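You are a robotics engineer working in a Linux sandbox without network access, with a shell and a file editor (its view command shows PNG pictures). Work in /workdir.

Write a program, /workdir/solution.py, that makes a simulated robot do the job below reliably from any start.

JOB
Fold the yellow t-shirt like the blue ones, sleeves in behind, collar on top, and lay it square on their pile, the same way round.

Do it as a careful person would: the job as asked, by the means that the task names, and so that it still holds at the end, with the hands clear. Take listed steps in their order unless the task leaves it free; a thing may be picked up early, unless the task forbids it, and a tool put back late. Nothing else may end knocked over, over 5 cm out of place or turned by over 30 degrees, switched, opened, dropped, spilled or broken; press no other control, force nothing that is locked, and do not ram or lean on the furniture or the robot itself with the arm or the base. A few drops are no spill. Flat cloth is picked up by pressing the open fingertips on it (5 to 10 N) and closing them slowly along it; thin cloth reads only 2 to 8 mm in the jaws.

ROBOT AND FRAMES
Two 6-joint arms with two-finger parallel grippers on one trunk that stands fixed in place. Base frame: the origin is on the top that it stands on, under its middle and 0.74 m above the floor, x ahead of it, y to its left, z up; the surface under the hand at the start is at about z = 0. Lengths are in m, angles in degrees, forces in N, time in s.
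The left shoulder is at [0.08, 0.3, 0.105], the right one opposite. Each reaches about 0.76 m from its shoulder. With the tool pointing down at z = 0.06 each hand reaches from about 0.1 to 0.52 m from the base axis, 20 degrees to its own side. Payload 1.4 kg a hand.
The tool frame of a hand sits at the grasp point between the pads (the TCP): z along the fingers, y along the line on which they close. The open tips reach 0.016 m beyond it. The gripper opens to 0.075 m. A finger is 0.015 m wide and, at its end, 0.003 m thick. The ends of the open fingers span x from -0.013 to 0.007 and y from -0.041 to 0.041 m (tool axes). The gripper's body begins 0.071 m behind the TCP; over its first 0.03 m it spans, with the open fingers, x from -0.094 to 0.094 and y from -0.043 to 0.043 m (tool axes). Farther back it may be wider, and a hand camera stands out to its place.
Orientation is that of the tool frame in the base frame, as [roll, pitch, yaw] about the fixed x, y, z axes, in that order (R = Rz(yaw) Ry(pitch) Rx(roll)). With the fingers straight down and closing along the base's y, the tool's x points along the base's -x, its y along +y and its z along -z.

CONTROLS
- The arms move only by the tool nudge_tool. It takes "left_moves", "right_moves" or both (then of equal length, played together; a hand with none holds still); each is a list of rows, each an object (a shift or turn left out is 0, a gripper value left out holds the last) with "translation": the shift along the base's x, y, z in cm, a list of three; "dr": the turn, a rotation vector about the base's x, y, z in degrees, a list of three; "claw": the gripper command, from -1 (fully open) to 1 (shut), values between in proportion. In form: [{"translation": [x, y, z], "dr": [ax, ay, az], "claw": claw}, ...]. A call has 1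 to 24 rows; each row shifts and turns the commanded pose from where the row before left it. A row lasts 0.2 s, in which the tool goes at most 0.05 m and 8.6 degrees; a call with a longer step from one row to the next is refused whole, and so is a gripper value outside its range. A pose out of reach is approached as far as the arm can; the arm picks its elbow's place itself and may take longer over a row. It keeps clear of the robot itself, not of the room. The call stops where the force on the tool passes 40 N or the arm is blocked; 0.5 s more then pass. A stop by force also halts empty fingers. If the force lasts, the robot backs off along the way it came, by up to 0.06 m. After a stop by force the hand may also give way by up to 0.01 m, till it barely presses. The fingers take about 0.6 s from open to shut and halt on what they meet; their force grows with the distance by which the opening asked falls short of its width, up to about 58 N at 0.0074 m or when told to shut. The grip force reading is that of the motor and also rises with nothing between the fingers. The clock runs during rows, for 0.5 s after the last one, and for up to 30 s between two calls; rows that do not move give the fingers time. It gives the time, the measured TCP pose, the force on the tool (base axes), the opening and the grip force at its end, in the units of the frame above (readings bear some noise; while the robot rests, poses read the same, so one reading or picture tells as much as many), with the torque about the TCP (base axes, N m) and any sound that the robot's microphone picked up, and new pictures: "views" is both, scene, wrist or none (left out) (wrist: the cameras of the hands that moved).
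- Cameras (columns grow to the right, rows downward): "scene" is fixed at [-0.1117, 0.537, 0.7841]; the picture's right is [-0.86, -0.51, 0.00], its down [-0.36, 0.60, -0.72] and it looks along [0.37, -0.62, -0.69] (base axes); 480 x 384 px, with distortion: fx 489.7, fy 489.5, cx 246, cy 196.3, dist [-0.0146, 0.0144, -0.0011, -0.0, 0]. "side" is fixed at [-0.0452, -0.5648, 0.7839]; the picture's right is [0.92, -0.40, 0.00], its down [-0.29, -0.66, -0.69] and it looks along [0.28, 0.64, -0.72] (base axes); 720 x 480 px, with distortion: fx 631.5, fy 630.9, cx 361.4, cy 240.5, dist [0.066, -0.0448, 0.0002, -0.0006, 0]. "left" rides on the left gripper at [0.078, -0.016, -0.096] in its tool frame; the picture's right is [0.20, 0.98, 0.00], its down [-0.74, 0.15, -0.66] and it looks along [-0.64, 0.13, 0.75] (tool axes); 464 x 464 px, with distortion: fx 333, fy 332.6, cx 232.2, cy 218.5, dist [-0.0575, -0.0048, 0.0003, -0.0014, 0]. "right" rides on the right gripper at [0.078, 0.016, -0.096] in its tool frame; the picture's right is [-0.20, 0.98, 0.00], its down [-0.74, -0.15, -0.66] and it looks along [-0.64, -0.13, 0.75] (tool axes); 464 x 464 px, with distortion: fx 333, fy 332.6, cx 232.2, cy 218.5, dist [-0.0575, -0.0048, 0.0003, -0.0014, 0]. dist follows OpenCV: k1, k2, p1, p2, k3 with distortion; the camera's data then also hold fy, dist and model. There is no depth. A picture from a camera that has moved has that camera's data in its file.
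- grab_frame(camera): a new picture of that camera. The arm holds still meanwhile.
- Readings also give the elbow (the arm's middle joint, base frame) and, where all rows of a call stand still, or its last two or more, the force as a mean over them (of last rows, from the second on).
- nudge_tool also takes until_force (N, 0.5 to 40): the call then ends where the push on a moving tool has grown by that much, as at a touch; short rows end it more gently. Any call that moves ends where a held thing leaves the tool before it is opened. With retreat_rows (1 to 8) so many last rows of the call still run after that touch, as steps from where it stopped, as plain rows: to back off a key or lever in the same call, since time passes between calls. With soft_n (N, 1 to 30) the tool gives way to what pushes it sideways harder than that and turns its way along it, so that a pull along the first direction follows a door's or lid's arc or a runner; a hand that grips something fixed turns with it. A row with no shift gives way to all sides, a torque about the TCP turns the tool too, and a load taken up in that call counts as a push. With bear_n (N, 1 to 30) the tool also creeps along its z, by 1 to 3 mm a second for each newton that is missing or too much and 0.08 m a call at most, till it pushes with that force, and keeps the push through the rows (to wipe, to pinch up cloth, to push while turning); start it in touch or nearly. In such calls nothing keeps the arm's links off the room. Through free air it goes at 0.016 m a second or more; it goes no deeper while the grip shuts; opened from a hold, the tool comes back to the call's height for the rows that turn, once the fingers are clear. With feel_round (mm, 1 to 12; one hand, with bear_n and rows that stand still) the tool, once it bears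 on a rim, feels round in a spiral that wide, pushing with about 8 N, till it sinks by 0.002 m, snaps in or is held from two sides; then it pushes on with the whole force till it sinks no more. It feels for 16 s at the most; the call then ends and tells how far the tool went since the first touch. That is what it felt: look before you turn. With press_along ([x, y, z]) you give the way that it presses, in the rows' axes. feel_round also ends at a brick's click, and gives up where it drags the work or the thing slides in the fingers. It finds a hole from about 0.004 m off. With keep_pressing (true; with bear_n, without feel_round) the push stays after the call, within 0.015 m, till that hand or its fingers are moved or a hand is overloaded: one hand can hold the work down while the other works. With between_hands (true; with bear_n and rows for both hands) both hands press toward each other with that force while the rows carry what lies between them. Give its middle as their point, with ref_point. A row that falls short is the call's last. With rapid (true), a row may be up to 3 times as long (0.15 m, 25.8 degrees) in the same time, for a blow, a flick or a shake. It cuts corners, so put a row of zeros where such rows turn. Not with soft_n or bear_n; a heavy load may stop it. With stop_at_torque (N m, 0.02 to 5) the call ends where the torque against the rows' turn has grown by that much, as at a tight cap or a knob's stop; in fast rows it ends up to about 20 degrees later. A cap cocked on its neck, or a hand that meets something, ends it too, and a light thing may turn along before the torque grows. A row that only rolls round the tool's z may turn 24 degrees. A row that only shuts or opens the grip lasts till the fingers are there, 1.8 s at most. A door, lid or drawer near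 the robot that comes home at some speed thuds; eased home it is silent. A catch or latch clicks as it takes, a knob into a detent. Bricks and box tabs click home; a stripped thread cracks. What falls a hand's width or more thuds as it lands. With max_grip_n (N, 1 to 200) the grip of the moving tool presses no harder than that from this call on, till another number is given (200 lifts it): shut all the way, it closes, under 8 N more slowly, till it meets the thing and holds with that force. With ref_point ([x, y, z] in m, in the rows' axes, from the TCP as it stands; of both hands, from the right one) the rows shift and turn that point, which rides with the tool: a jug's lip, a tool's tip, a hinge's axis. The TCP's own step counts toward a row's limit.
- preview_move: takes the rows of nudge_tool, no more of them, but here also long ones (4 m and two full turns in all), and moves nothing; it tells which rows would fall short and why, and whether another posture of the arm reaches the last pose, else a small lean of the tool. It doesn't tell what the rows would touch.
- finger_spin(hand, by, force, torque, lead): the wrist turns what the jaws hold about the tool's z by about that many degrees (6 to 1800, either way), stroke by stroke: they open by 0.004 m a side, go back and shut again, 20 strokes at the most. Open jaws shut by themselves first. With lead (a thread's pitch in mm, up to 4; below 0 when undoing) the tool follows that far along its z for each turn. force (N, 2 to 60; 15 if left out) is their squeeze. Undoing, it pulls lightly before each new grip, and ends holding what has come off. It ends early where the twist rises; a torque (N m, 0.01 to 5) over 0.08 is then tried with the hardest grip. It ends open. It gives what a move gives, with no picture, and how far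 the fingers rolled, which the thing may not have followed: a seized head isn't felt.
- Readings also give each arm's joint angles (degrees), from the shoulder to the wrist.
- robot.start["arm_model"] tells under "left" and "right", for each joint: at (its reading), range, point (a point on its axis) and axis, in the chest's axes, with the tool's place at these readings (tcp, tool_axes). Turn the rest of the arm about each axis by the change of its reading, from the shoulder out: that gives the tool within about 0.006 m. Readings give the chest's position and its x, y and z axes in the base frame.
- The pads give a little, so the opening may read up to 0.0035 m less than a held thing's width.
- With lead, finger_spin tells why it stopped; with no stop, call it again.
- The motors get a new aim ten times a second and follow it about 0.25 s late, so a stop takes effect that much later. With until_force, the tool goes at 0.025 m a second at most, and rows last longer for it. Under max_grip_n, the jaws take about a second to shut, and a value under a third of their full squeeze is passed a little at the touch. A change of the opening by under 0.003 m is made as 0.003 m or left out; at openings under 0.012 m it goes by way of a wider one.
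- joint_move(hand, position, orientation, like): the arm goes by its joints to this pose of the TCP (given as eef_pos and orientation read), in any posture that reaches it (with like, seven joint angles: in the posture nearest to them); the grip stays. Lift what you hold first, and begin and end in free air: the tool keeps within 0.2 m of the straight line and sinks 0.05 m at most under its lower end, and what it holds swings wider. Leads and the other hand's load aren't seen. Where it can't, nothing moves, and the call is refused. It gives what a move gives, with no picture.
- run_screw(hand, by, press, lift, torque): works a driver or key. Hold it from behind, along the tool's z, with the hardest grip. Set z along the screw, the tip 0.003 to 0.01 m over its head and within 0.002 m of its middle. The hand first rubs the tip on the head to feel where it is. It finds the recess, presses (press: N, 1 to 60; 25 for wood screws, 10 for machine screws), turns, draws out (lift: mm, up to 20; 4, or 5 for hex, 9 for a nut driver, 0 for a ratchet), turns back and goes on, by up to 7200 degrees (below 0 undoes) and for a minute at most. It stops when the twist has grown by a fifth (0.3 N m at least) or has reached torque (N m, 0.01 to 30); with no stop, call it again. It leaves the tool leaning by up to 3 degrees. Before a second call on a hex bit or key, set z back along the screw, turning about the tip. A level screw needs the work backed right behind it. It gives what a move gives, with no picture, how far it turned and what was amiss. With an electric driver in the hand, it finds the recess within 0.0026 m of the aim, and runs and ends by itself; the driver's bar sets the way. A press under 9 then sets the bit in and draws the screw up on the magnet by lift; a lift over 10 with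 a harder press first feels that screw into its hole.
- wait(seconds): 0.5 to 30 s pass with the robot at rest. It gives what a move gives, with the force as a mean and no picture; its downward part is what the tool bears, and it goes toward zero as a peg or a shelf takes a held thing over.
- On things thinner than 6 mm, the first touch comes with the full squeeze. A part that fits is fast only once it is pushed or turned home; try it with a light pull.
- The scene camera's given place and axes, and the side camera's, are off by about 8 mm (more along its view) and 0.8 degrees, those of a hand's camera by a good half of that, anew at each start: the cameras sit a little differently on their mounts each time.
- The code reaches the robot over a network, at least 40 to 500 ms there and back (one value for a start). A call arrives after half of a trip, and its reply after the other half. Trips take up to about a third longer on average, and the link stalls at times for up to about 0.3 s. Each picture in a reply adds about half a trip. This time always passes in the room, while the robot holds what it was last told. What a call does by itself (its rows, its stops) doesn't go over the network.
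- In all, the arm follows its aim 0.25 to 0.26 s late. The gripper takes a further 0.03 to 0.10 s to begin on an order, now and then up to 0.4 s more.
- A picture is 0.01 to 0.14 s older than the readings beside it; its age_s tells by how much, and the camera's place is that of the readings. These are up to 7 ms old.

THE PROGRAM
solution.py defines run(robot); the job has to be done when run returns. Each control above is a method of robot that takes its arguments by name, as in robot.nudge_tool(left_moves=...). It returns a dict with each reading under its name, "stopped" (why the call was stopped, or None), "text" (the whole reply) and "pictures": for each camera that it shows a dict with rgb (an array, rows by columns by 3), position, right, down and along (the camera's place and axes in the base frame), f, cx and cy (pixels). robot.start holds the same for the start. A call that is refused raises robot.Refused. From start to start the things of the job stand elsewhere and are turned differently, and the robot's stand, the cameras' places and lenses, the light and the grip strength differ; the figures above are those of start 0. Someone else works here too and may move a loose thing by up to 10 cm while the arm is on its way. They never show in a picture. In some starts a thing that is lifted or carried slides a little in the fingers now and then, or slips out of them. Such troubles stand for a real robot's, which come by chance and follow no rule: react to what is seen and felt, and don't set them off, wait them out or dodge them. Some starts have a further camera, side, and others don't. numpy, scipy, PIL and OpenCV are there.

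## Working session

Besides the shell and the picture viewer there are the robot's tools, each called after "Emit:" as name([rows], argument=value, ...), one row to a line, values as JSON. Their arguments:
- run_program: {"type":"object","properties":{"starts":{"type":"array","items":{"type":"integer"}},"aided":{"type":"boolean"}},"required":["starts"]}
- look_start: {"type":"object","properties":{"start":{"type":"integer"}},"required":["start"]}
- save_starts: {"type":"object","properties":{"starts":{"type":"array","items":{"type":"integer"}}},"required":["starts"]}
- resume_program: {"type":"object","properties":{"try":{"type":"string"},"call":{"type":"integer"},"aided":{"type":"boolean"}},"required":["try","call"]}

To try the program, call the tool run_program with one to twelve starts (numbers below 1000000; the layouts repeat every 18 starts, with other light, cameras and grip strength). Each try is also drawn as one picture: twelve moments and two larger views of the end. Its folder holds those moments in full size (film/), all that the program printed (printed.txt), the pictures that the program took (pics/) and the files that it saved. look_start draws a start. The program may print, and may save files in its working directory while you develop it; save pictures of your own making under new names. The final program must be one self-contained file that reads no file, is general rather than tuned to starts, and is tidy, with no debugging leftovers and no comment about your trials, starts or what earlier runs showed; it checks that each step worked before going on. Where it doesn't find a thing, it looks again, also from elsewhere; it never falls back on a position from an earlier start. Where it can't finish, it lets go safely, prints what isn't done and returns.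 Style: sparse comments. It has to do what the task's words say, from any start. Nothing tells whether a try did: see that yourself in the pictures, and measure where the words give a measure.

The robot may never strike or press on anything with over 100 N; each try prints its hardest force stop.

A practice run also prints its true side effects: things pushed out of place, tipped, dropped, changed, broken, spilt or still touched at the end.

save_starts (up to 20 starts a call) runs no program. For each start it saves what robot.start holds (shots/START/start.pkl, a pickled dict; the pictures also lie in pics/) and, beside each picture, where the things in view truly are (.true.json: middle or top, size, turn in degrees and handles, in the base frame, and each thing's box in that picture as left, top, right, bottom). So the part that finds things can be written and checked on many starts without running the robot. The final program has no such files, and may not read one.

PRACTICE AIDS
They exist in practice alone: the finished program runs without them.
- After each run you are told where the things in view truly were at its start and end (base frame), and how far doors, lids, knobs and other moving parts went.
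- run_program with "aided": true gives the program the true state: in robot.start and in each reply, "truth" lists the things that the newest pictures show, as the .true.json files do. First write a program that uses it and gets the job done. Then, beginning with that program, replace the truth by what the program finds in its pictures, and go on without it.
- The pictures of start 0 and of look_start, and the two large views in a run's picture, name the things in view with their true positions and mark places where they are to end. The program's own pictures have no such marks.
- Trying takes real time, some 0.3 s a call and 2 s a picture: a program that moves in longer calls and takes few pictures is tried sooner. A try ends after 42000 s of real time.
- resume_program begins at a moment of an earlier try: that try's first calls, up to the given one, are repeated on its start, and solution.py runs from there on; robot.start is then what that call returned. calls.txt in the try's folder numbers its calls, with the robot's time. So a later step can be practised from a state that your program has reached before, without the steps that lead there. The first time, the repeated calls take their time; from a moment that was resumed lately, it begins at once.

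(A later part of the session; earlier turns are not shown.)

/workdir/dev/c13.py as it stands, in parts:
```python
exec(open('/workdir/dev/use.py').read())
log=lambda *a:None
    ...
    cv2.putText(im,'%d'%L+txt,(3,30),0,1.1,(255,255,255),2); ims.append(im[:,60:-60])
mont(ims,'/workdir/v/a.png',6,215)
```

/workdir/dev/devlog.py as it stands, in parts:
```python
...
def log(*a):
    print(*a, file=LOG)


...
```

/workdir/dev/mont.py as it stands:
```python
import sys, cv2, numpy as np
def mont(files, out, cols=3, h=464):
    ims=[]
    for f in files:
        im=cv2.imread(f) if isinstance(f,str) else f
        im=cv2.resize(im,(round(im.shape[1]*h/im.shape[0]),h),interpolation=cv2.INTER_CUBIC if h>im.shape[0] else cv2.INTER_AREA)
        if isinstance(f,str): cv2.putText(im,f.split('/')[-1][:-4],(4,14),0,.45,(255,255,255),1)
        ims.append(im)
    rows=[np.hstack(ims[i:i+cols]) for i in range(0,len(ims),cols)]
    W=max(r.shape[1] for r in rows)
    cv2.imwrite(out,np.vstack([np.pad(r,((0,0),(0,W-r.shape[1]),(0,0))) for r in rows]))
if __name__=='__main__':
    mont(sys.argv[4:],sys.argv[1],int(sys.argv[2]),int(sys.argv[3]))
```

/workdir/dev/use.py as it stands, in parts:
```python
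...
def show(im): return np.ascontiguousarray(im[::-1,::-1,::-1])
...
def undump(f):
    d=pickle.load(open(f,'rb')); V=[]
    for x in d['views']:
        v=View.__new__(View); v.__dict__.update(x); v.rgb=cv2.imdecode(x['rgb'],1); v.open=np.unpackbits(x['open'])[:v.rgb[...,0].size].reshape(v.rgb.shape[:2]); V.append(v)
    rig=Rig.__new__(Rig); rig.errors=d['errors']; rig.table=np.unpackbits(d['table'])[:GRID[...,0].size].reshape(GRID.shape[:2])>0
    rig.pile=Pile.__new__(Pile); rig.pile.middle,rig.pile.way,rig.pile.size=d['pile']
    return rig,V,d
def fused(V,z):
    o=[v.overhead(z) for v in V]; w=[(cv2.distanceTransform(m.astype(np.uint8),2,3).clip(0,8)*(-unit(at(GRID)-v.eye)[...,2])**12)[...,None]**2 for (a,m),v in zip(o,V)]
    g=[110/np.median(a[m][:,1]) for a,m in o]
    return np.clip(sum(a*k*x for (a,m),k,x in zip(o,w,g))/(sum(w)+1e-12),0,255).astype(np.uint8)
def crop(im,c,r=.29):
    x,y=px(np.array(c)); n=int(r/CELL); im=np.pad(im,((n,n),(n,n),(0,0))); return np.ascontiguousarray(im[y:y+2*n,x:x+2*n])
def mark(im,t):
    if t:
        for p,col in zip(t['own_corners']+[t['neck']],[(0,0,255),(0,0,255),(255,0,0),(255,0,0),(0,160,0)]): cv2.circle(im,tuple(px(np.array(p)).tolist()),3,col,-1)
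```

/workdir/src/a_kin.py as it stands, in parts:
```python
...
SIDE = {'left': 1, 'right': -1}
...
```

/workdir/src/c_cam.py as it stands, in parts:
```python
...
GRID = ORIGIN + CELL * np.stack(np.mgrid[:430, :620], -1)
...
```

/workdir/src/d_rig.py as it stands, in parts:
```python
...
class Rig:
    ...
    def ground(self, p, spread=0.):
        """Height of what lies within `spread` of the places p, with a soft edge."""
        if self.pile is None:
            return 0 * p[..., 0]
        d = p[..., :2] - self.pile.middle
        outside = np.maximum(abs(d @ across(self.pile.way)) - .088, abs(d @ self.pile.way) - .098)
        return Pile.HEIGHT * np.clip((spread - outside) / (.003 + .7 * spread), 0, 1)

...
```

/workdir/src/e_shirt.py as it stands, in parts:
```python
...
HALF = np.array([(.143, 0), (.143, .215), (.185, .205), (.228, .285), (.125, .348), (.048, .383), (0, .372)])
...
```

Emit:
run_program(starts=[136,16,107,49,122,57,77,24,134,119,66,90], aided=true)

```text
start 136: the program ran to its end; ended at 407 s after 141 calls; force stops 0; side effects: none; picture: runs/011_start136/film.png
truly, at the start (base frame, m): yellow t-shirt middle [0.152, 0.023, 0.028], its own corners (two of the hem, then the upper outer ends) [[0.121, 0.083, 0.002], [0.187, 0.073, 0.002], [0.235, 0.041, 0.001], [0.131, -0.001, 0.001]], the middle of its top edge [0.224, 0.01, 0.02], 23% lying open; folded blue t-shirt middle [0.451, 0.195, 0.03], turned 157.0 degrees; folded blue t-shirt middle [0.453, 0.193, 0.01], turned 154.0 degrees
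truly, at the end (base frame, m): yellow t-shirt middle [0.275, -0.009, 0.004], its own corners (two of the hem, then the upper outer ends) [[0.291, -0.244, 0.002], [0.085, -0.116, 0.009], [0.128, 0.163, 0.017], [0.516, -0.034, 0.01]], the middle of its top edge [0.354, 0.134, 0.018], 94% lying open; folded blue t-shirt middle [0.451, 0.195, 0.03], turned 157.0 degrees; folded blue t-shirt middle [0.453, 0.193, 0.01], turned 154.0 degrees
the t-shirt could not be folded neatly and stacked

start 16: the program ran to its end; ended at 207 s after 58 calls; force stops 0; side effects: none; picture: runs/011_start16/film.png
truly, at the start (base frame, m): yellow t-shirt middle [0.208, 0.01, 0.028], its own corners (two of the hem, then the upper outer ends) [[0.187, 0.074, 0.002], [0.25, 0.053, 0.002], [0.293, 0.014, 0.001], [0.183, -0.01, 0.001]], the middle of its top edge [0.277, -0.014, 0.02], 23% lying open; folded blue t-shirt middle [0.482, 0.182, 0.03], turned -172.0 degrees; folded blue t-shirt middle [0.491, 0.177, 0.01], turned -175.0 degrees
truly, at the end (base frame, m): yellow t-shirt middle [0.474, 0.116, 0.053], its own corners (two of the hem, then the upper outer ends) [[0.515, 0.08, 0.025], [0.452, 0.147, 0.042], [0.412, 0.065, 0.026], [0.576, 0.024, 0.001]], the middle of its top edge [0.528, 0.058, 0.003], 31% lying open

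start 107: the program ran to its end; ended at 380 s after 101 calls; force stops 0; side effects: none; picture: runs/011_start107/film.png
truly, at the start (base frame, m): yellow t-shirt middle [0.223, 0.044, 0.028], its own corners (two of the hem, then the upper outer ends) [[0.194, 0.105, 0.002], [0.26, 0.091, 0.002], [0.306, 0.057, 0.001], [0.2, 0.021, 0.001]], the middle of its top edge [0.293, 0.027, 0.02], 23% lying open; folded blue t-shirt middle [0.483, 0.136, 0.03], turned 175.0 degrees; folded blue t-shirt middle [0.487, 0.131, 0.01], turned 172.0 degrees
truly, at the end (base frame, m): yellow t-shirt middle [0.264, 0.045, 0.016], its own corners (two of the hem, then the upper outer ends) [[0.3, -0.102, 0.018], [0.223, -0.121, 0.011], [0.181, 0.041, 0.009], [0.208, 0.091, 0.001]], the middle of its top edge [0.281, 0.24, 0.008], 37% lying open
the t-shirt could not be folded neatly and stacked

start 49: the program ran to its end; ended at 230 s after 64 calls; force stops 0; side effects: none; picture: runs/011_start49/film.png
truly, at the start (base frame, m): yellow t-shirt middle [0.279, -0.036, 0.028], its own corners (two of the hem, then the upper outer ends) [[0.221, -0.069, 0.002], [0.229, -0.003, 0.002], [0.259, 0.046, 0.001], [0.304, -0.057, 0.001]], the middle of its top edge [0.29, 0.036, 0.02], 23% lying open; folded blue t-shirt middle [0.319, 0.223, 0.03], turned -88.0 degrees; folded blue t-shirt middle [0.325, 0.228, 0.01], turned -91.0 degrees; green napkin middle [0.441, -0.426, 0.019], its own corners [[0.454, -0.422, 0.001], [0.481, -0.54, 0.026], [0.506, -0.47, 0.032], [0.342, -0.342, 0.001]], 24% lying open; napkin holder middle [0.27, -0.7, 0.009], turned -90.0 degrees
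truly, at the end (base frame, m): yellow t-shirt middle [0.329, 0.215, 0.052], its own corners (two of the hem, then the upper outer ends) [[0.368, 0.196, 0.042], [0.321, 0.222, 0.044], [0.366, 0.122, 0.001], [0.405, 0.302, 0.017]], the middle of its top edge [0.424, 0.165, 0.018], 33% lying open; folded blue t-shirt middle [0.319, 0.223, 0.03], turned -88.0 degrees; folded blue t-shirt middle [0.325, 0.228, 0.01], turned -91.0 degrees

start 122: the program ran to its end; ended at 368 s after 133 calls; force stops 0; side effects: none; picture: runs/011_start122/film.png
truly, at the start (base frame, m): yellow t-shirt middle [0.322, 0.182, 0.028], its own corners (two of the hem, then the upper outer ends) [[0.276, 0.134, 0.002], [0.265, 0.2, 0.002], [0.28, 0.255, 0.001], [0.352, 0.169, 0.001]], the middle of its top edge [0.313, 0.254, 0.02], 23% lying open; green napkin middle [0.491, -0.176, 0.019], its own corners [[0.504, -0.172, 0.001], [0.531, -0.29, 0.026], [0.556, -0.22, 0.032], [0.392, -0.092, 0.001]], 24% lying open; napkin holder middle [0.32, -0.45, 0.009], turned -90.0 degrees; folded blue t-shirt middle [0.243, 0.407, 0.03], turned -80.0 degrees; folded blue t-shirt middle [0.248, 0.416, 0.01], turned -83.0 degrees; turned post middle [0.143, -0.381, 0.042], turned -90.0 degrees; turned post middle [0.143, -0.427, 0.042], turned -90.0 degrees; drilled post block middle [0.143, -0.45, 0.011], turned -90.0 degrees
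truly, at the end (base frame, m): yellow t-shirt middle [0.224, 0.009, 0.009], its own corners (two of the hem, then the upper outer ends) [[0.22, -0.187, 0.016], [0.183, -0.144, 0.026], [0.228, 0.095, 0.009], [0.216, 0.114, 0.029]], the middle of its top edge [0.251, 0.176, 0.003], 51% lying open
the t-shirt could not be folded neatly and stacked

start 57: the program ran to its end; ended at 385 s after 98 calls; force stops 0; side effects: none; picture: runs/011_start57/film.png
truly, at the start (base frame, m): yellow t-shirt middle [0.187, -0.018, 0.028], its own corners (two of the hem, then the upper outer ends) [[0.179, 0.048, 0.002], [0.237, 0.015, 0.002], [0.27, -0.032, 0.001], [0.158, -0.033, 0.001]], the middle of its top edge [0.249, -0.056, 0.02], 23% lying open; folded blue t-shirt middle [0.472, -0.034, 0.01], turned 125.0 degrees; folded blue t-shirt middle [0.473, -0.028, 0.03], turned 128.0 degrees
truly, at the end (base frame, m): yellow t-shirt middle [0.305, 0.271, 0.007], its own corners (two of the hem, then the upper outer ends) [[0.239, 0.1, 0.011], [0.213, 0.1, 0.012], [0.377, 0.367, 0.012], [0.327, 0.385, 0.013]], the middle of its top edge [0.379, 0.421, 0.002], 53% lying open; folded blue t-shirt middle [0.473, -0.028, 0.03], turned 128.0 degrees
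the t-shirt could not be folded neatly and stacked

start 77: the program ran to its end; ended at 263 s after 77 calls; force stops 0; side effects: none; picture: runs/011_start77/film.png
truly, at the start (base frame, m): yellow t-shirt middle [0.206, -0.076, 0.028], its own corners (two of the hem, then the upper outer ends) [[0.243, -0.02, 0.002], [0.265, -0.083, 0.002], [0.26, -0.14, 0.001], [0.174, -0.068, 0.001]], the middle of its top edge [0.227, -0.145, 0.02], 23% lying open; folded blue t-shirt middle [0.46, -0.148, 0.03], turned 143.0 degrees; folded blue t-shirt middle [0.463, -0.158, 0.01], turned 140.0 degrees
truly, at the end (base frame, m): yellow t-shirt middle [0.459, -0.2, 0.063], its own corners (two of the hem, then the upper outer ends) [[0.429, -0.207, 0.042], [0.416, -0.177, 0.042], [0.382, -0.187, 0.052], [0.428, -0.223, 0.048]], the middle of its top edge [0.444, -0.241, 0.042], 26% lying open; folded blue t-shirt middle [0.482, -0.164, 0.03], turned 152.0 degrees

start 24: the program ran to its end; ended at 350 s after 95 calls; force stops 0; side effects: none; picture: runs/011_start24/film.png
truly, at the start (base frame, m): yellow t-shirt middle [0.195, -0.039, 0.028], its own corners (two of the hem, then the upper outer ends) [[0.206, 0.027, 0.002], [0.252, -0.021, 0.002], [0.271, -0.076, 0.001], [0.163, -0.045, 0.001]], the middle of its top edge [0.243, -0.093, 0.02], 23% lying open; folded blue t-shirt middle [0.362, -0.235, 0.03], turned 133.0 degrees; folded blue t-shirt middle [0.361, -0.242, 0.01], turned 130.0 degrees
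truly, at the end (base frame, m): yellow t-shirt middle [0.292, 0.129, 0.006], its own corners (two of the hem, then the upper outer ends) [[0.469, 0.236, 0.002], [0.261, 0.352, 0.009], [0.065, 0.137, 0.011], [0.444, -0.046, 0.006]], the middle of its top edge [0.216, -0.019, 0.002], 89% lying open; folded blue t-shirt middle [0.362, -0.235, 0.03], turned 133.0 degrees
the t-shirt could not be folded neatly and stacked

start 134: the program ran to its end; ended at 385 s after 132 calls; force stops 0; side effects: attic tee is still touched; picture: runs/011_start134/film.png
truly, at the start (base frame, m): yellow t-shirt middle [0.214, -0.042, 0.028], its own corners (two of the hem, then the upper outer ends) [[0.181, 0.017, 0.002], [0.247, 0.008, 0.002], [0.296, -0.023, 0.001], [0.193, -0.066, 0.001]], the middle of its top edge [0.285, -0.054, 0.02], 23% lying open; folded blue t-shirt middle [0.494, 0.023, 0.03], turned 162.0 degrees; folded blue t-shirt middle [0.496, 0.019, 0.01], turned 159.0 degrees
truly, at the end (base frame, m): yellow t-shirt middle [0.223, -0.011, 0.005], its own corners (two of the hem, then the upper outer ends) [[0.413, -0.042, 0.007], [0.368, 0.181, 0.009], [0.072, 0.15, 0.01], [0.211, -0.164, 0.001]], the middle of its top edge [0.062, -0.075, 0.002], 89% lying open
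the t-shirt could not be folded neatly and stacked

start 119: the program ran to its end; ended at 243 s after 69 calls; force stops 0; side effects: none; picture: runs/011_start119/film.png
truly, at the start (base frame, m): yellow t-shirt middle [0.131, -0.071, 0.028], its own corners (two of the hem, then the upper outer ends) [[0.112, -0.007, 0.002], [0.175, -0.03, 0.002], [0.215, -0.071, 0.001], [0.105, -0.09, 0.001]], the middle of its top edge [0.198, -0.098, 0.02], 23% lying open; folded blue t-shirt middle [0.433, -0.113, 0.03], turned -178.0 degrees; folded blue t-shirt middle [0.438, -0.119, 0.01], turned 179.0 degrees
truly, at the end (base frame, m): yellow t-shirt middle [0.431, -0.125, 0.061], its own corners (two of the hem, then the upper outer ends) [[0.469, -0.136, 0.049], [0.375, -0.161, 0.049], [0.451, -0.175, 0.042], [0.407, -0.182, 0.06]], the middle of its top edge [0.438, -0.229, 0.065], 25% lying open

start 66: the program ran to its end; ended at 329 s after 99 calls; force stops 0; side effects: none; picture: runs/011_start66/film.png
truly, at the start (base frame, m): yellow t-shirt middle [0.138, -0.062, 0.028], its own corners (two of the hem, then the upper outer ends) [[0.113, 0.001, 0.002], [0.178, -0.016, 0.002], [0.222, -0.053, 0.001], [0.114, -0.083, 0.001]], the middle of its top edge [0.207, -0.082, 0.02], 23% lying open; folded blue t-shirt middle [0.429, 0.096, 0.03], turned 162.0 degrees; folded blue t-shirt middle [0.431, 0.093, 0.01], turned 159.0 degrees
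truly, at the end (base frame, m): yellow t-shirt middle [0.282, -0.036, 0.014], its own corners (two of the hem, then the upper outer ends) [[0.297, -0.012, 0.023], [0.221, 0.013, 0.017], [0.281, 0.04, 0.009], [0.274, -0.002, 0.021]], the middle of its top edge [0.219, 0.068, 0.002], 32% lying open; folded blue t-shirt middle [0.429, 0.097, 0.03], turned 162.0 degrees; folded blue t-shirt middle [0.431, 0.093, 0.01], turned 159.0 degrees
the t-shirt could not be folded neatly and stacked

start 90: the program ran to its end; ended at 347 s after 95 calls; force stops 0; side effects: none; picture: runs/011_start90/film.png
truly, at the start (base frame, m): yellow t-shirt middle [0.173, -0.074, 0.028], its own corners (two of the hem, then the upper outer ends) [[0.151, -0.011, 0.002], [0.215, -0.03, 0.002], [0.258, -0.069, 0.001], [0.149, -0.095, 0.001]], the middle of its top edge [0.242, -0.097, 0.02], 23% lying open; folded blue t-shirt middle [0.388, 0.016, 0.03], turned -156.0 degrees; folded blue t-shirt middle [0.398, 0.014, 0.01], turned -159.0 degrees
truly, at the end (base frame, m): yellow t-shirt middle [0.271, -0.144, 0.008], its own corners (two of the hem, then the upper outer ends) [[0.432, -0.309, 0.002], [0.461, -0.12, 0.002], [0.224, 0.039, 0.013], [0.259, -0.089, 0.001]], the middle of its top edge [0.088, -0.146, 0.002], 65% lying open; folded blue t-shirt middle [0.365, 0.048, 0.03], turned -167.0 degrees; folded blue t-shirt middle [0.38, 0.036, 0.01], turned -167.0 degrees
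the t-shirt could not be folded neatly and stacked
```

```bash
cd /workdir; cat > dev/sheet.py <<'E'
exec(open('/workdir/dev/use.py').read())
run=sys.argv[1]; H=int(sys.argv[2]); cols=int(os.environ.get('C',0)); rows=[]; R=float(os.environ.get('R',.27))
for a in sys.argv[3:]:
    s,_,pick=a.partition(':')
    fs=sorted(glob.glob(f'/workdir/runs/{run}_start{s}/step*.pkl'),key=lambda f:int(f.split('step')[-1][:-4])); rows.append([])
    if pick: fs=eval('fs[%s]'%pick.replace('_',':')) if '_' in pick else [fs[int(i)] for i in pick.split(',')]
    for f in fs:
        rig,V,d=undump(f); t=d['truth']; im=show(fused(V,rig.ground(GRID)+.008)); mark(im,t)
        c=t['centre'] if t else d.get('centre',(.3,0))
        im=crop(im,c[:2],R); im=cv2.resize(im,(H,H),interpolation=cv2.INTER_AREA if H<len(im) else cv2.INTER_CUBIC)
        cv2.putText(im,'%s.%s %s'%(s,f.split('step')[-1][:-4],d.get('what','')),(3,12),0,.42,(255,255,255),1); rows[-1].append(im)
if cols: mont([x for r in rows for x in r+[0*r[0]]*(-len(r)%cols*('P' in os.environ))],'/workdir/v/a.png',cols,H)
else: n=max(map(len,rows)); mont([x for r in rows for x in r+[0*r[0]]*(n-len(r))],'/workdir/v/a.png',n,H)
E
cat > dev/ops.sh <<'E'
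#!/bin/sh
r=$1; shift
for s in "$@"; do echo "== $s"; awk '/^NOTE/{printf "\n%s: ",$2} /^LIE/{printf "a%s e%s f%s [%s %s p%s f%s ",$3,$5,$7,$9,$10,$(NF-2),$NF} /^(SIDE|PAIR|TIPS|FOLD|HALF|CARRY|MISSED|LOST)/{printf "%s ",$1} /^LAY/{printf "span%s ",$3} /PREVIEW/{printf "pv "} END{print ""}' /workdir/runs/${r}_start$s/log.txt | tr -d '[]'; done
E
chmod +x dev/ops.sh; C=7 P=1 python3 dev/sheet.py 011 220 16 49 77 119; dev/ops.sh 011 16 49 77 119
```

```text
== 16

0: a0.026 e23.1 f0.44 0.918 0.909 p0 f0 span0.000 
1: a0.048 e13.8 f0.56 0.916 0.973 p0 f0 TIPS span0.410 pv pv 
2: a0.066 e8.0 f0.43 0.965 0.979 p0 f0 SIDE 
3: a0.096 e10.1 f0.06 0.923 0.972 p0 f-1 FOLD 
4: FOLD 
5: HALF 
6: CARRY 
7: 
== 49

0: a0.027 e23.6 f0.51 0.935 0.715 p0 f0 span0.000 
1: a0.041 e17.1 f0.56 0.941 0.902 p0 f0 TIPS span0.000 
2: a0.055 e15.6 f0.55 0.989 0.912 p211 f-1 TIPS span0.389 
3: a0.069 e9.7 f0.61 0.963 0.961 p128 f0 SIDE 
4: a0.114 e5.5 f0.00 0.983 0.975 p0 f-1 FOLD 
5: FOLD 
6: HALF 
7: CARRY 
8: 
== 77

0: a0.024 e24.4 f0.44 0.936 0.886 p0 f0 span0.000 
1: a0.045 e15.5 f0.56 0.931 0.96 p0 f0 TIPS span0.000 
2: a0.051 e12.2 f0.44 0.931 0.993 p0 f0 TIPS span0.388 pv 
3: a0.062 e9.8 f0.44 0.97 0.938 p0 f0 SIDE 
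4: a0.098 e10.7 f0.06 0.934 0.968 p0 f-1 FOLD pv pv pv 
5: FOLD MISSED 
6: FOLD 
7: HALF 
8: CARRY 
9: 
== 119

0: a0.027 e22.9 f0.45 0.662 0.846 p0 f0 span0.000 
1: a0.044 e15.2 f0.56 0.895 0.984 p0 f0 TIPS span0.410 LOST 
2: a0.065 e10.4 f0.42 0.982 0.934 p0 f0 SIDE 
3: a0.104 e8.8 f0.05 0.97 0.939 p0 f-1 FOLD pv pv pv 
4: FOLD 
5: HALF 
6: CARRY 
7: 
```

View /workdir/v/a.png

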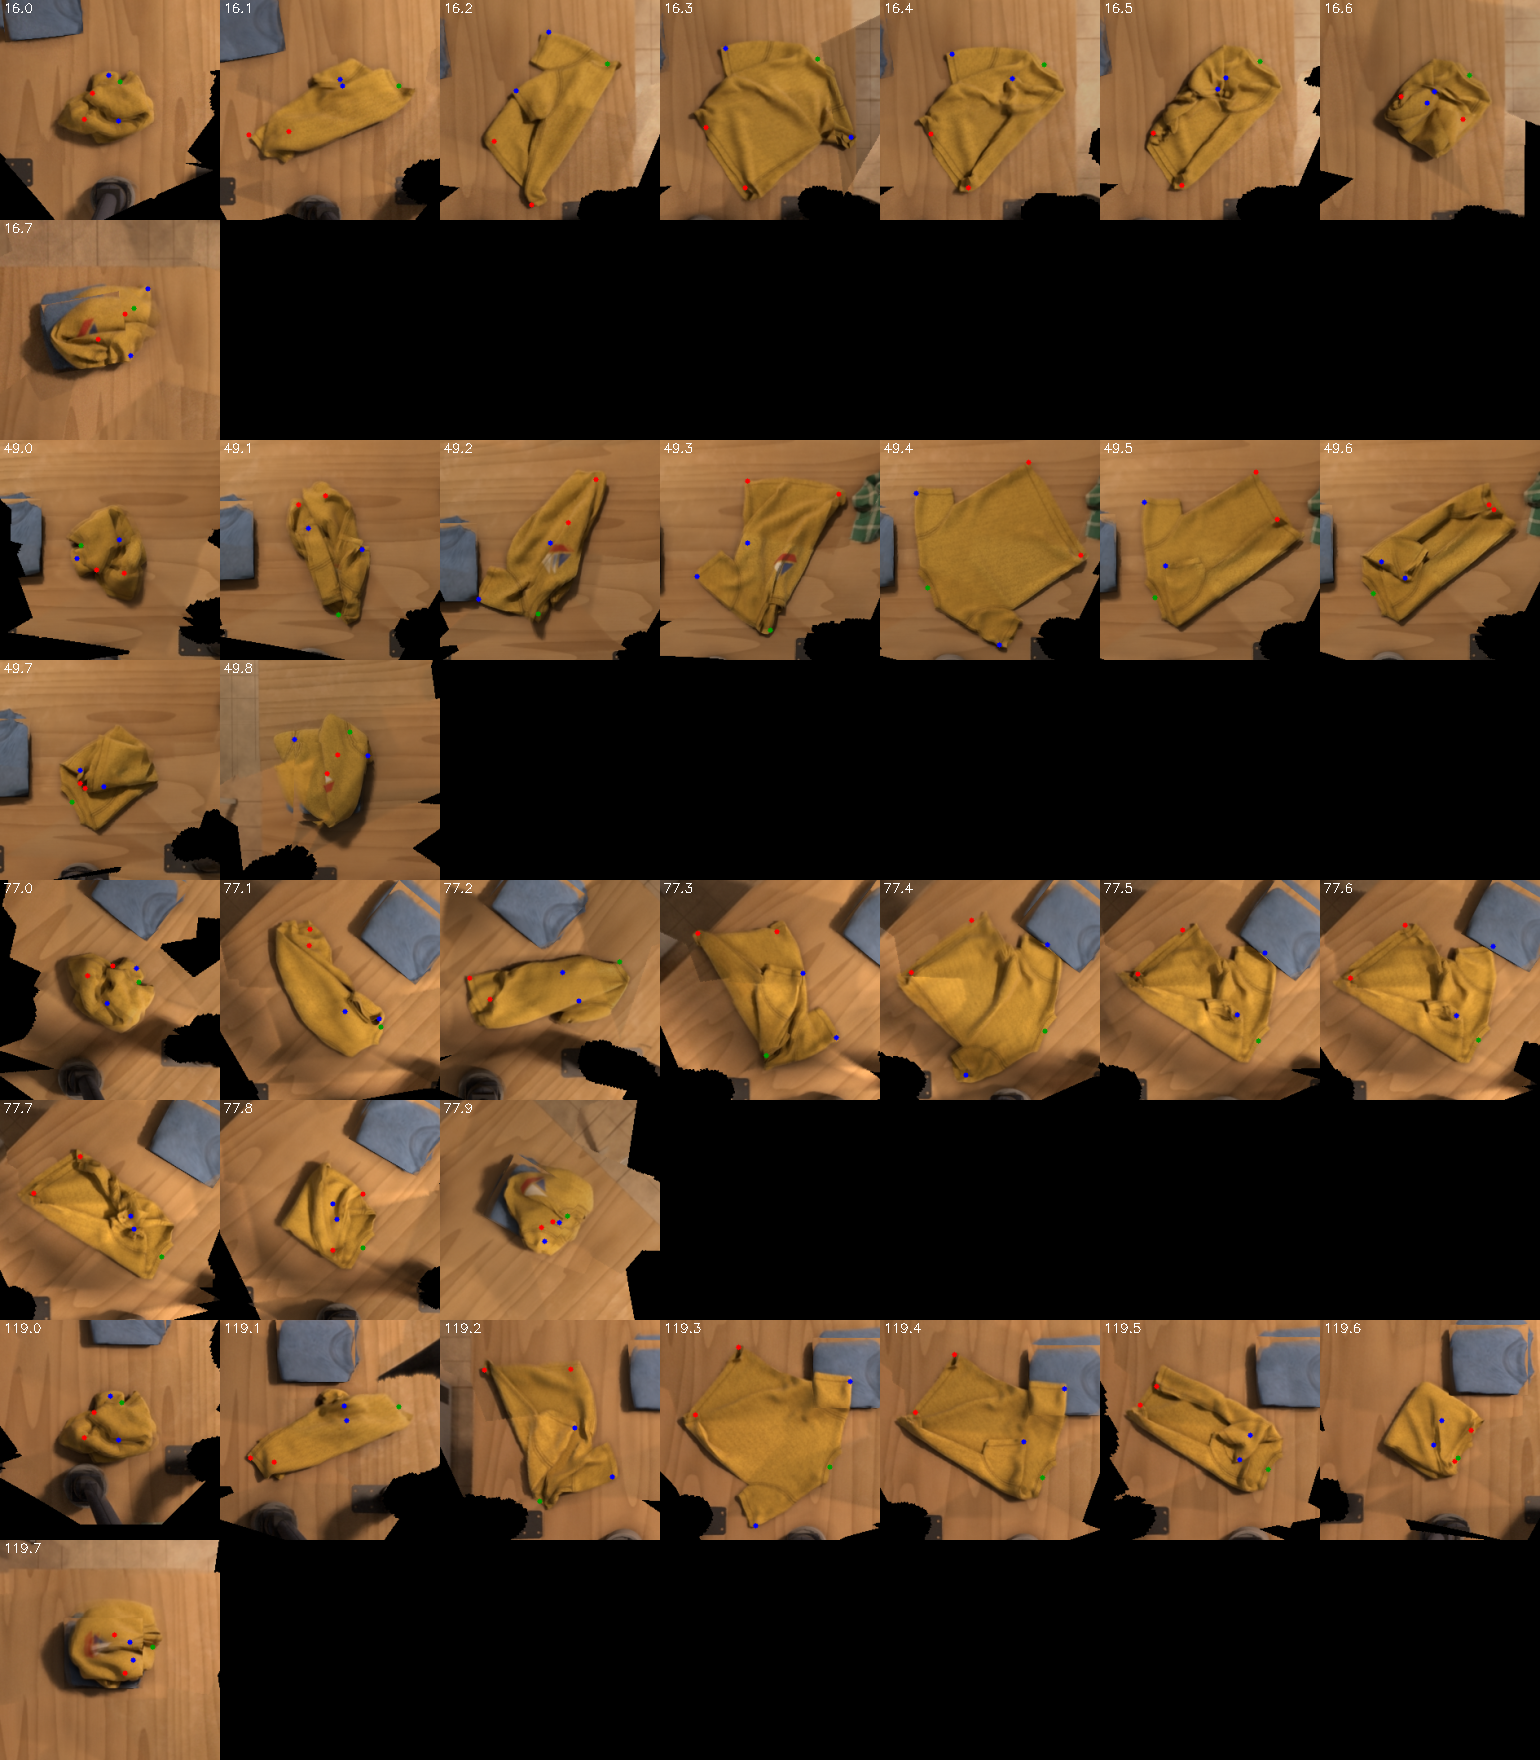

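```bash
cd /workdir; C=7 P=1 python3 dev/sheet.py 011 220 136 107 122 57; dev/ops.sh 011 136 107 122 57
```

```text
== 136

0: a0.026 e22.8 f0.44 0.961 0.896 p0 f0 span0.000 
1: a0.046 e14.0 f0.44 0.942 0.966 p0 f0 TIPS span0.000 
2: a0.053 e12.2 f0.58 0.952 0.944 p0 f0 TIPS span0.414 MISSED 
3: a0.053 e12.3 f0.58 0.957 0.942 p0 f0 TIPS span0.414 LOST 
4: a0.083 e6.6 f0.32 0.981 0.997 p0 f0 SIDE pv pv pv LOST 
5: a0.100 e8.1 f0.12 0.967 0.964 p0 f-1 SIDE pv pv pv 
6: a0.100 e7.7 f0.13 0.953 0.989 p0 f-1 SIDE pv pv pv 
7: a0.098 e10.0 f0.10 0.942 0.983 p0 f-1 SIDE pv pv pv 
8: a0.096 e12.1 f0.08 0.928 0.958 p0 f-1 TIPS span0.000 
9: a0.053 e15.4 f0.42 0.977 0.93 p0 f0 TIPS span0.425 pv LOST 
10: a0.089 e7.3 f0.22 0.982 0.979 p231 f1 SIDE pv pv pv LOST 
11: a0.109 e6.5 f0.05 0.959 0.982 p0 f-1 FOLD pv pv pv LOST 
12: FOLD 
== 107

0: a0.024 e24.2 f0.44 0.883 0.937 p0 f0 span0.000 
1: a0.054 e11.0 f0.48 0.955 0.954 p0 f0 TIPS span0.000 
2: a0.046 e17.1 f0.56 0.892 1.016 p0 f0 TIPS span0.425 pv pv pv MISSED 
3: a0.045 e17.2 f0.56 0.917 1.005 p0 f0 TIPS span0.425 pv pv pv 
4: a0.047 e13.6 f0.56 0.95 0.977 p0 f0 TIPS span0.000 
5: a0.034 e19.2 f0.44 0.922 0.966 p0 f0 TIPS span0.000 
6: a0.044 e15.6 f0.56 0.907 0.946 p0 f0 TIPS span0.374 
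7: a0.037 e18.3 f0.56 0.954 0.91 p0 f0 TIPS span0.000 
8: a0.040 e18.6 f0.49 0.91 0.898 p0 f0 TIPS span0.000 
9: a0.037 e18.5 f0.56 0.931 0.915 p0 f0 TIPS span0.374 
10: a0.051 e13.6 f0.56 0.977 0.931 p0 f0 TIPS span0.000 
11: a0.050 e14.8 f0.44 0.964 0.973 p0 f0 TIPS span0.000 
12: a0.035 e18.9 f0.56 0.917 0.97 p0 f0 TIPS span0.392 
== 122

0: a0.024 e23.8 f0.56 0.933 0.934 p0 f0 span0.000 
1: a0.046 e16.5 f0.47 0.959 0.895 p0 f0 TIPS span0.000 
2: a0.051 e15.8 f0.42 0.947 0.987 p0 f0 TIPS span0.425 pv pv 
3: a0.073 e10.5 f0.39 0.982 0.969 p0 f0 SIDE pv pv pv LOST 
4: a0.112 e6.4 f0.00 0.986 0.96 p227 f1 SIDE pv pv pv LOST 
5: a0.078 e14.4 f0.45 1.007 0.974 p0 f0 TIPS span0.000 
6: a0.045 e16.3 f0.45 1.001 0.917 p0 f0 TIPS span0.425 pv pv pv 
7: a0.083 e4.4 f0.30 0.991 1.004 p0 f0 SIDE pv pv pv LOST 
8: a0.104 e7.2 f0.05 0.982 0.968 p0 f-1 FOLD pv pv 
9: FOLD 
10: HALF pv pv pv MISSED 
11: HALF pv pv pv MISSED 
12: HALF 
== 57

0: a0.024 e24.1 f0.44 0.944 0.91 p0 f0 span0.000 
1: a0.044 e17.2 f0.55 0.953 0.921 p0 f0 TIPS span0.000 MISSED 
2: a0.037 e19.6 f0.56 0.953 0.906 p0 f0 TIPS span0.000 
3: a0.038 e18.4 f0.44 0.893 0.928 p0 f0 TIPS span0.360 
4: a0.053 e12.4 f0.44 0.973 0.934 p0 f0 TIPS span0.000 
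5: a0.027 e20.8 f0.56 0.943 0.943 p0 f0 TIPS span0.000 
6: a0.034 e19.5 f0.56 0.827 0.94 p0 f0 TIPS span0.382 
7: a0.067 e7.1 f0.38 0.99 0.95 p0 f0 SIDE 
8: a0.107 e6.8 f0.04 0.971 0.972 p369 f1 SIDE 
9: a0.094 e10.3 f0.10 0.946 0.97 p0 f-1 SIDE 
10: a0.107 e8.0 f0.05 0.947 0.981 p0 f-1 FOLD pv 
11: FOLD 
12: HALF 
```

View /workdir/v/a.png

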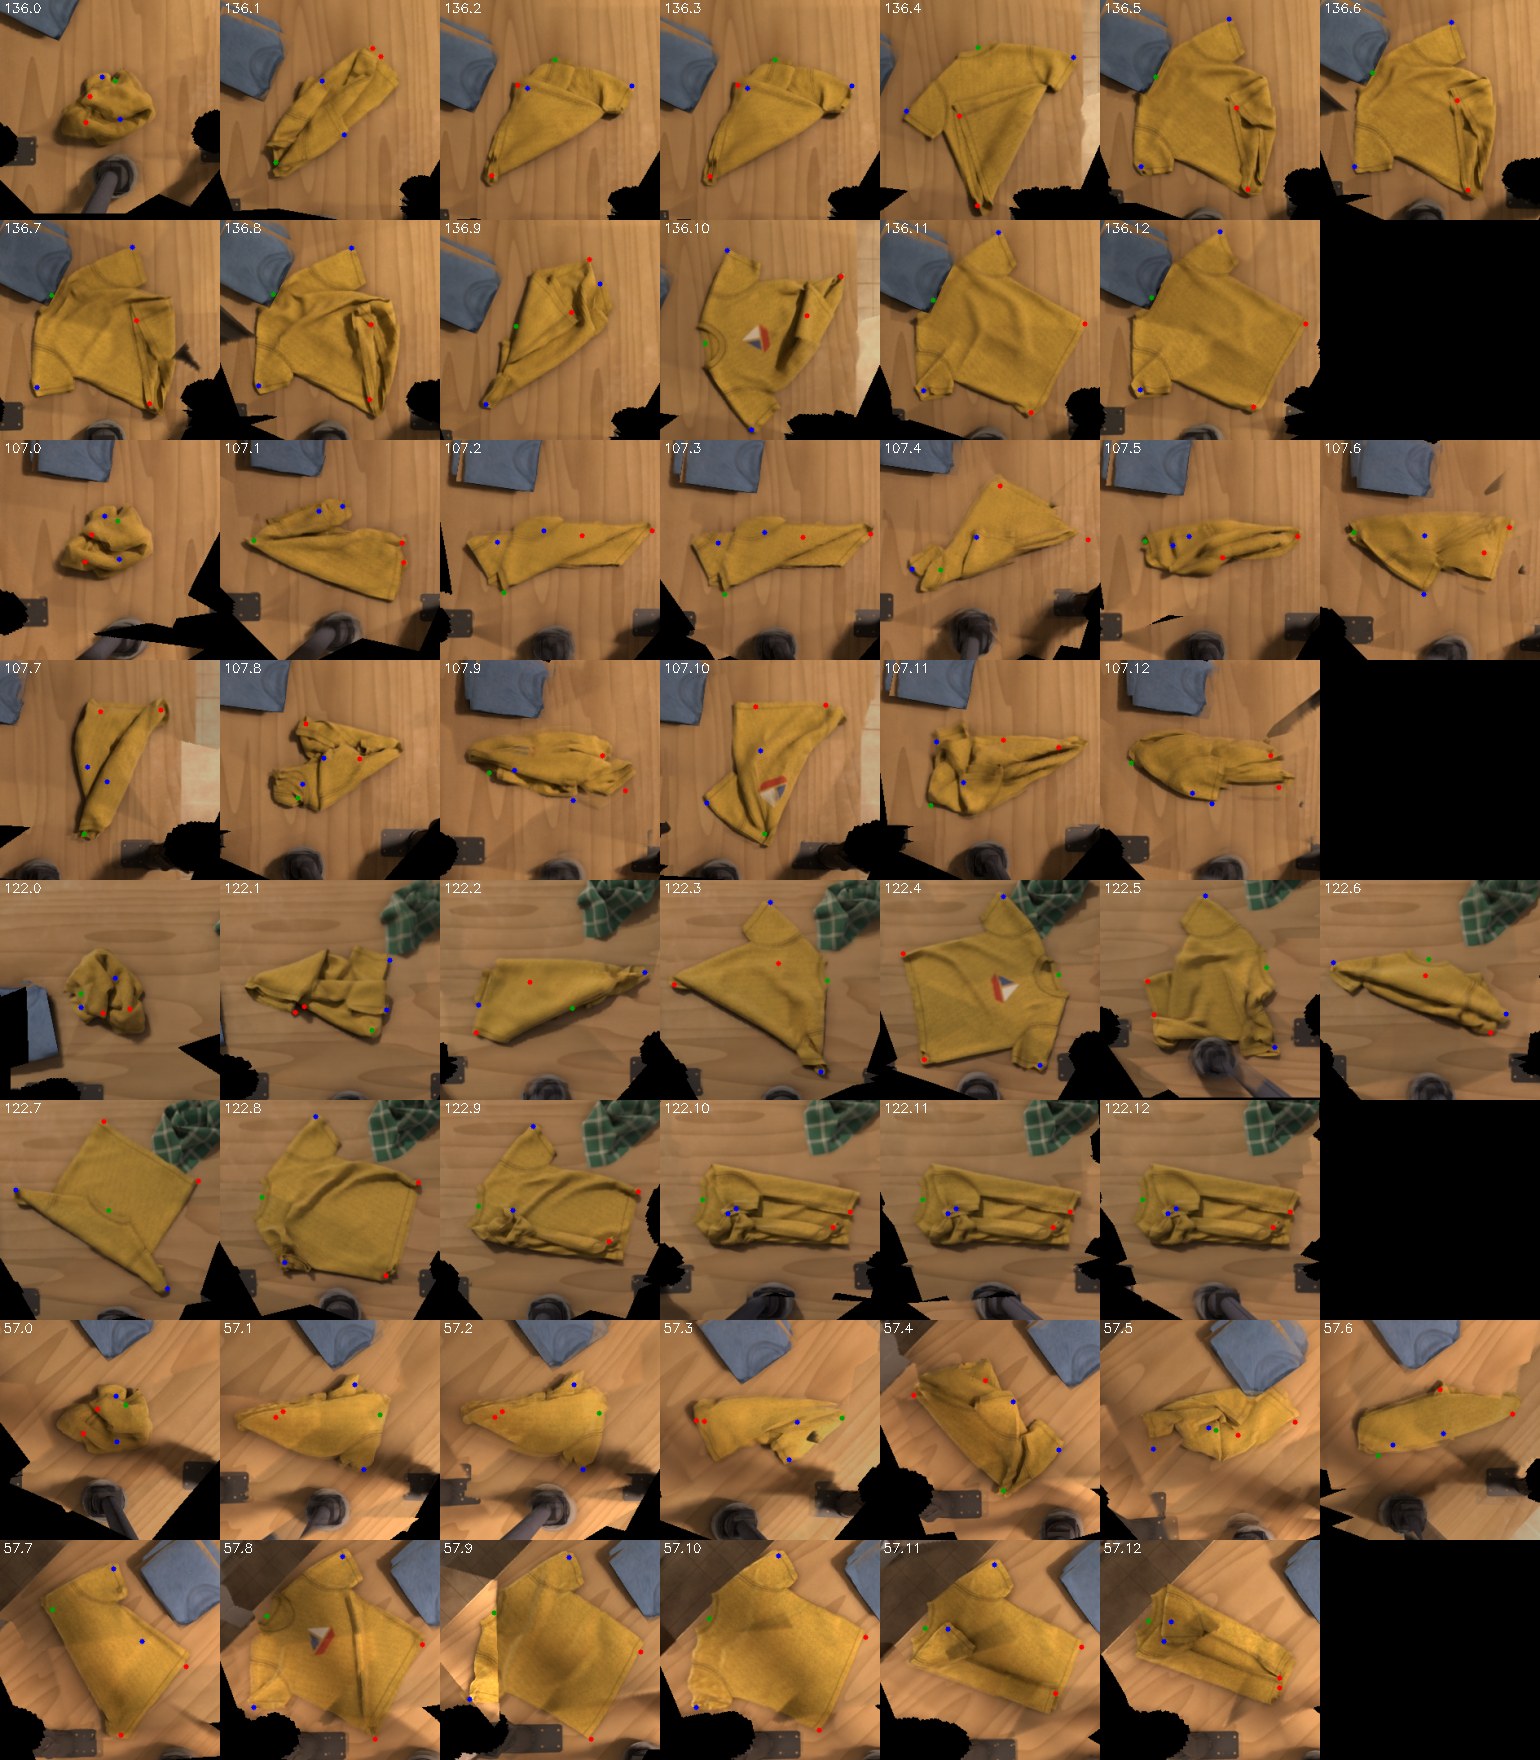

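```bash
cd /workdir; C=7 P=1 python3 dev/sheet.py 011 220 24 134 66 90; dev/ops.sh 011 24 134 66 90 | sed 's/ f0\.[0-9]* [0-9.]* [0-9.]* / /' | tr '\n' '|'
```

```text
== 24||0: a0.023 e24.1 p0 f0 span0.000 |1: a0.044 e14.4 p0 f0 TIPS span0.000 |2: a0.050 e15.6 p0 f0 TIPS span0.402 |3: a0.080 e8.8 p0 f0 SIDE |4: a0.088 e12.6 p141 f1 TIPS span0.000 |5: a0.041 e17.1 p0 f0 TIPS span0.425 |6: a0.078 e6.9 p0 f0 SIDE |7: a0.107 e5.0 p318 f1 SIDE MISSED |8: a0.106 e6.5 p290 f1 SIDE MISSED |9: a0.106 e6.1 p293 f1 SIDE MISSED |10: a0.105 e6.8 p285 f1 SIDE MISSED |11: a0.104 e6.8 p270 f1 SIDE pv pv pv |12: a0.099 e8.6 p8 f1 SIDE |== 134||0: a0.025 e23.8 p0 f0 span0.000 |1: a0.059 e11.6 p0 f0 TIPS span0.000 |2: a0.044 e15.2 p0 f0 TIPS span0.407 |3: a0.072 e6.9 p0 f0 SIDE pv pv pv MISSED |4: a0.072 e7.4 p0 f0 SIDE pv pv pv MISSED |5: a0.071 e7.7 p0 f0 SIDE pv pv pv LOST |6: a0.108 e7.6 p189 f1 SIDE pv MISSED |7: a0.108 e7.7 p219 f1 SIDE pv pv pv MISSED |8: a0.104 e8.5 p242 f1 SIDE pv pv pv MISSED |9: a0.103 e8.7 p240 f1 SIDE pv pv pv MISSED |10: a0.103 e8.7 p222 f1 SIDE pv pv pv MISSED |11: a0.103 e8.6 p233 f1 SIDE pv pv pv MISSED |12: a0.103 e8.7 p229 f1 SIDE |== 66||0: a0.027 e23.4 p0 f0 span0.000 pv pv pv MISSED |1: a0.027 e23.7 p0 f0 span0.000 |2: a0.048 e14.1 p0 f0 TIPS span0.000 |3: a0.052 e14.2 p182 f1 TIPS span0.411 |4: a0.051 e11.7 p0 f0 TIPS span0.000 |5: a0.041 e17.5 p0 f0 TIPS span0.000 |6: a0.040 e17.1 p0 f0 TIPS span0.363 LOST |7: a0.080 e10.5 p190 f1 SIDE |8: a0.105 e6.6 p0 f-1 FOLD |9: FOLD MISSED |10: FOLD |11: HALF |12: CARRY |== 90||0: a0.027 e23.6 p0 f0 span0.000 MISSED |1: a0.025 e24.2 p0 f0 span0.000 |2: a0.039 e17.9 p0 f0 TIPS span0.000 |3: a0.046 e15.8 p0 f0 TIPS span0.344 MISSED |4: a0.047 e15.7 p0 f0 TIPS span0.000 |5: a0.032 e20.5 p0 f0 TIPS span0.000 |6: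 a0.045 e16.0 p0 f0 TIPS span0.362 |7: a0.062 e7.5 p0 f0 PAIR span0.272 |8: a0.081 e11.2 p0 f0 SIDE MISSED |9: a0.070 e12.9 p0 f0 TIPS span0.000 |10: a0.042 e14.9 p0 f0 TIPS span0.000 |11: a0.051 e13.6 p244 f-1 TIPS span0.370 |12: a0.072 e8.0 p264 f-1 SIDE |
```

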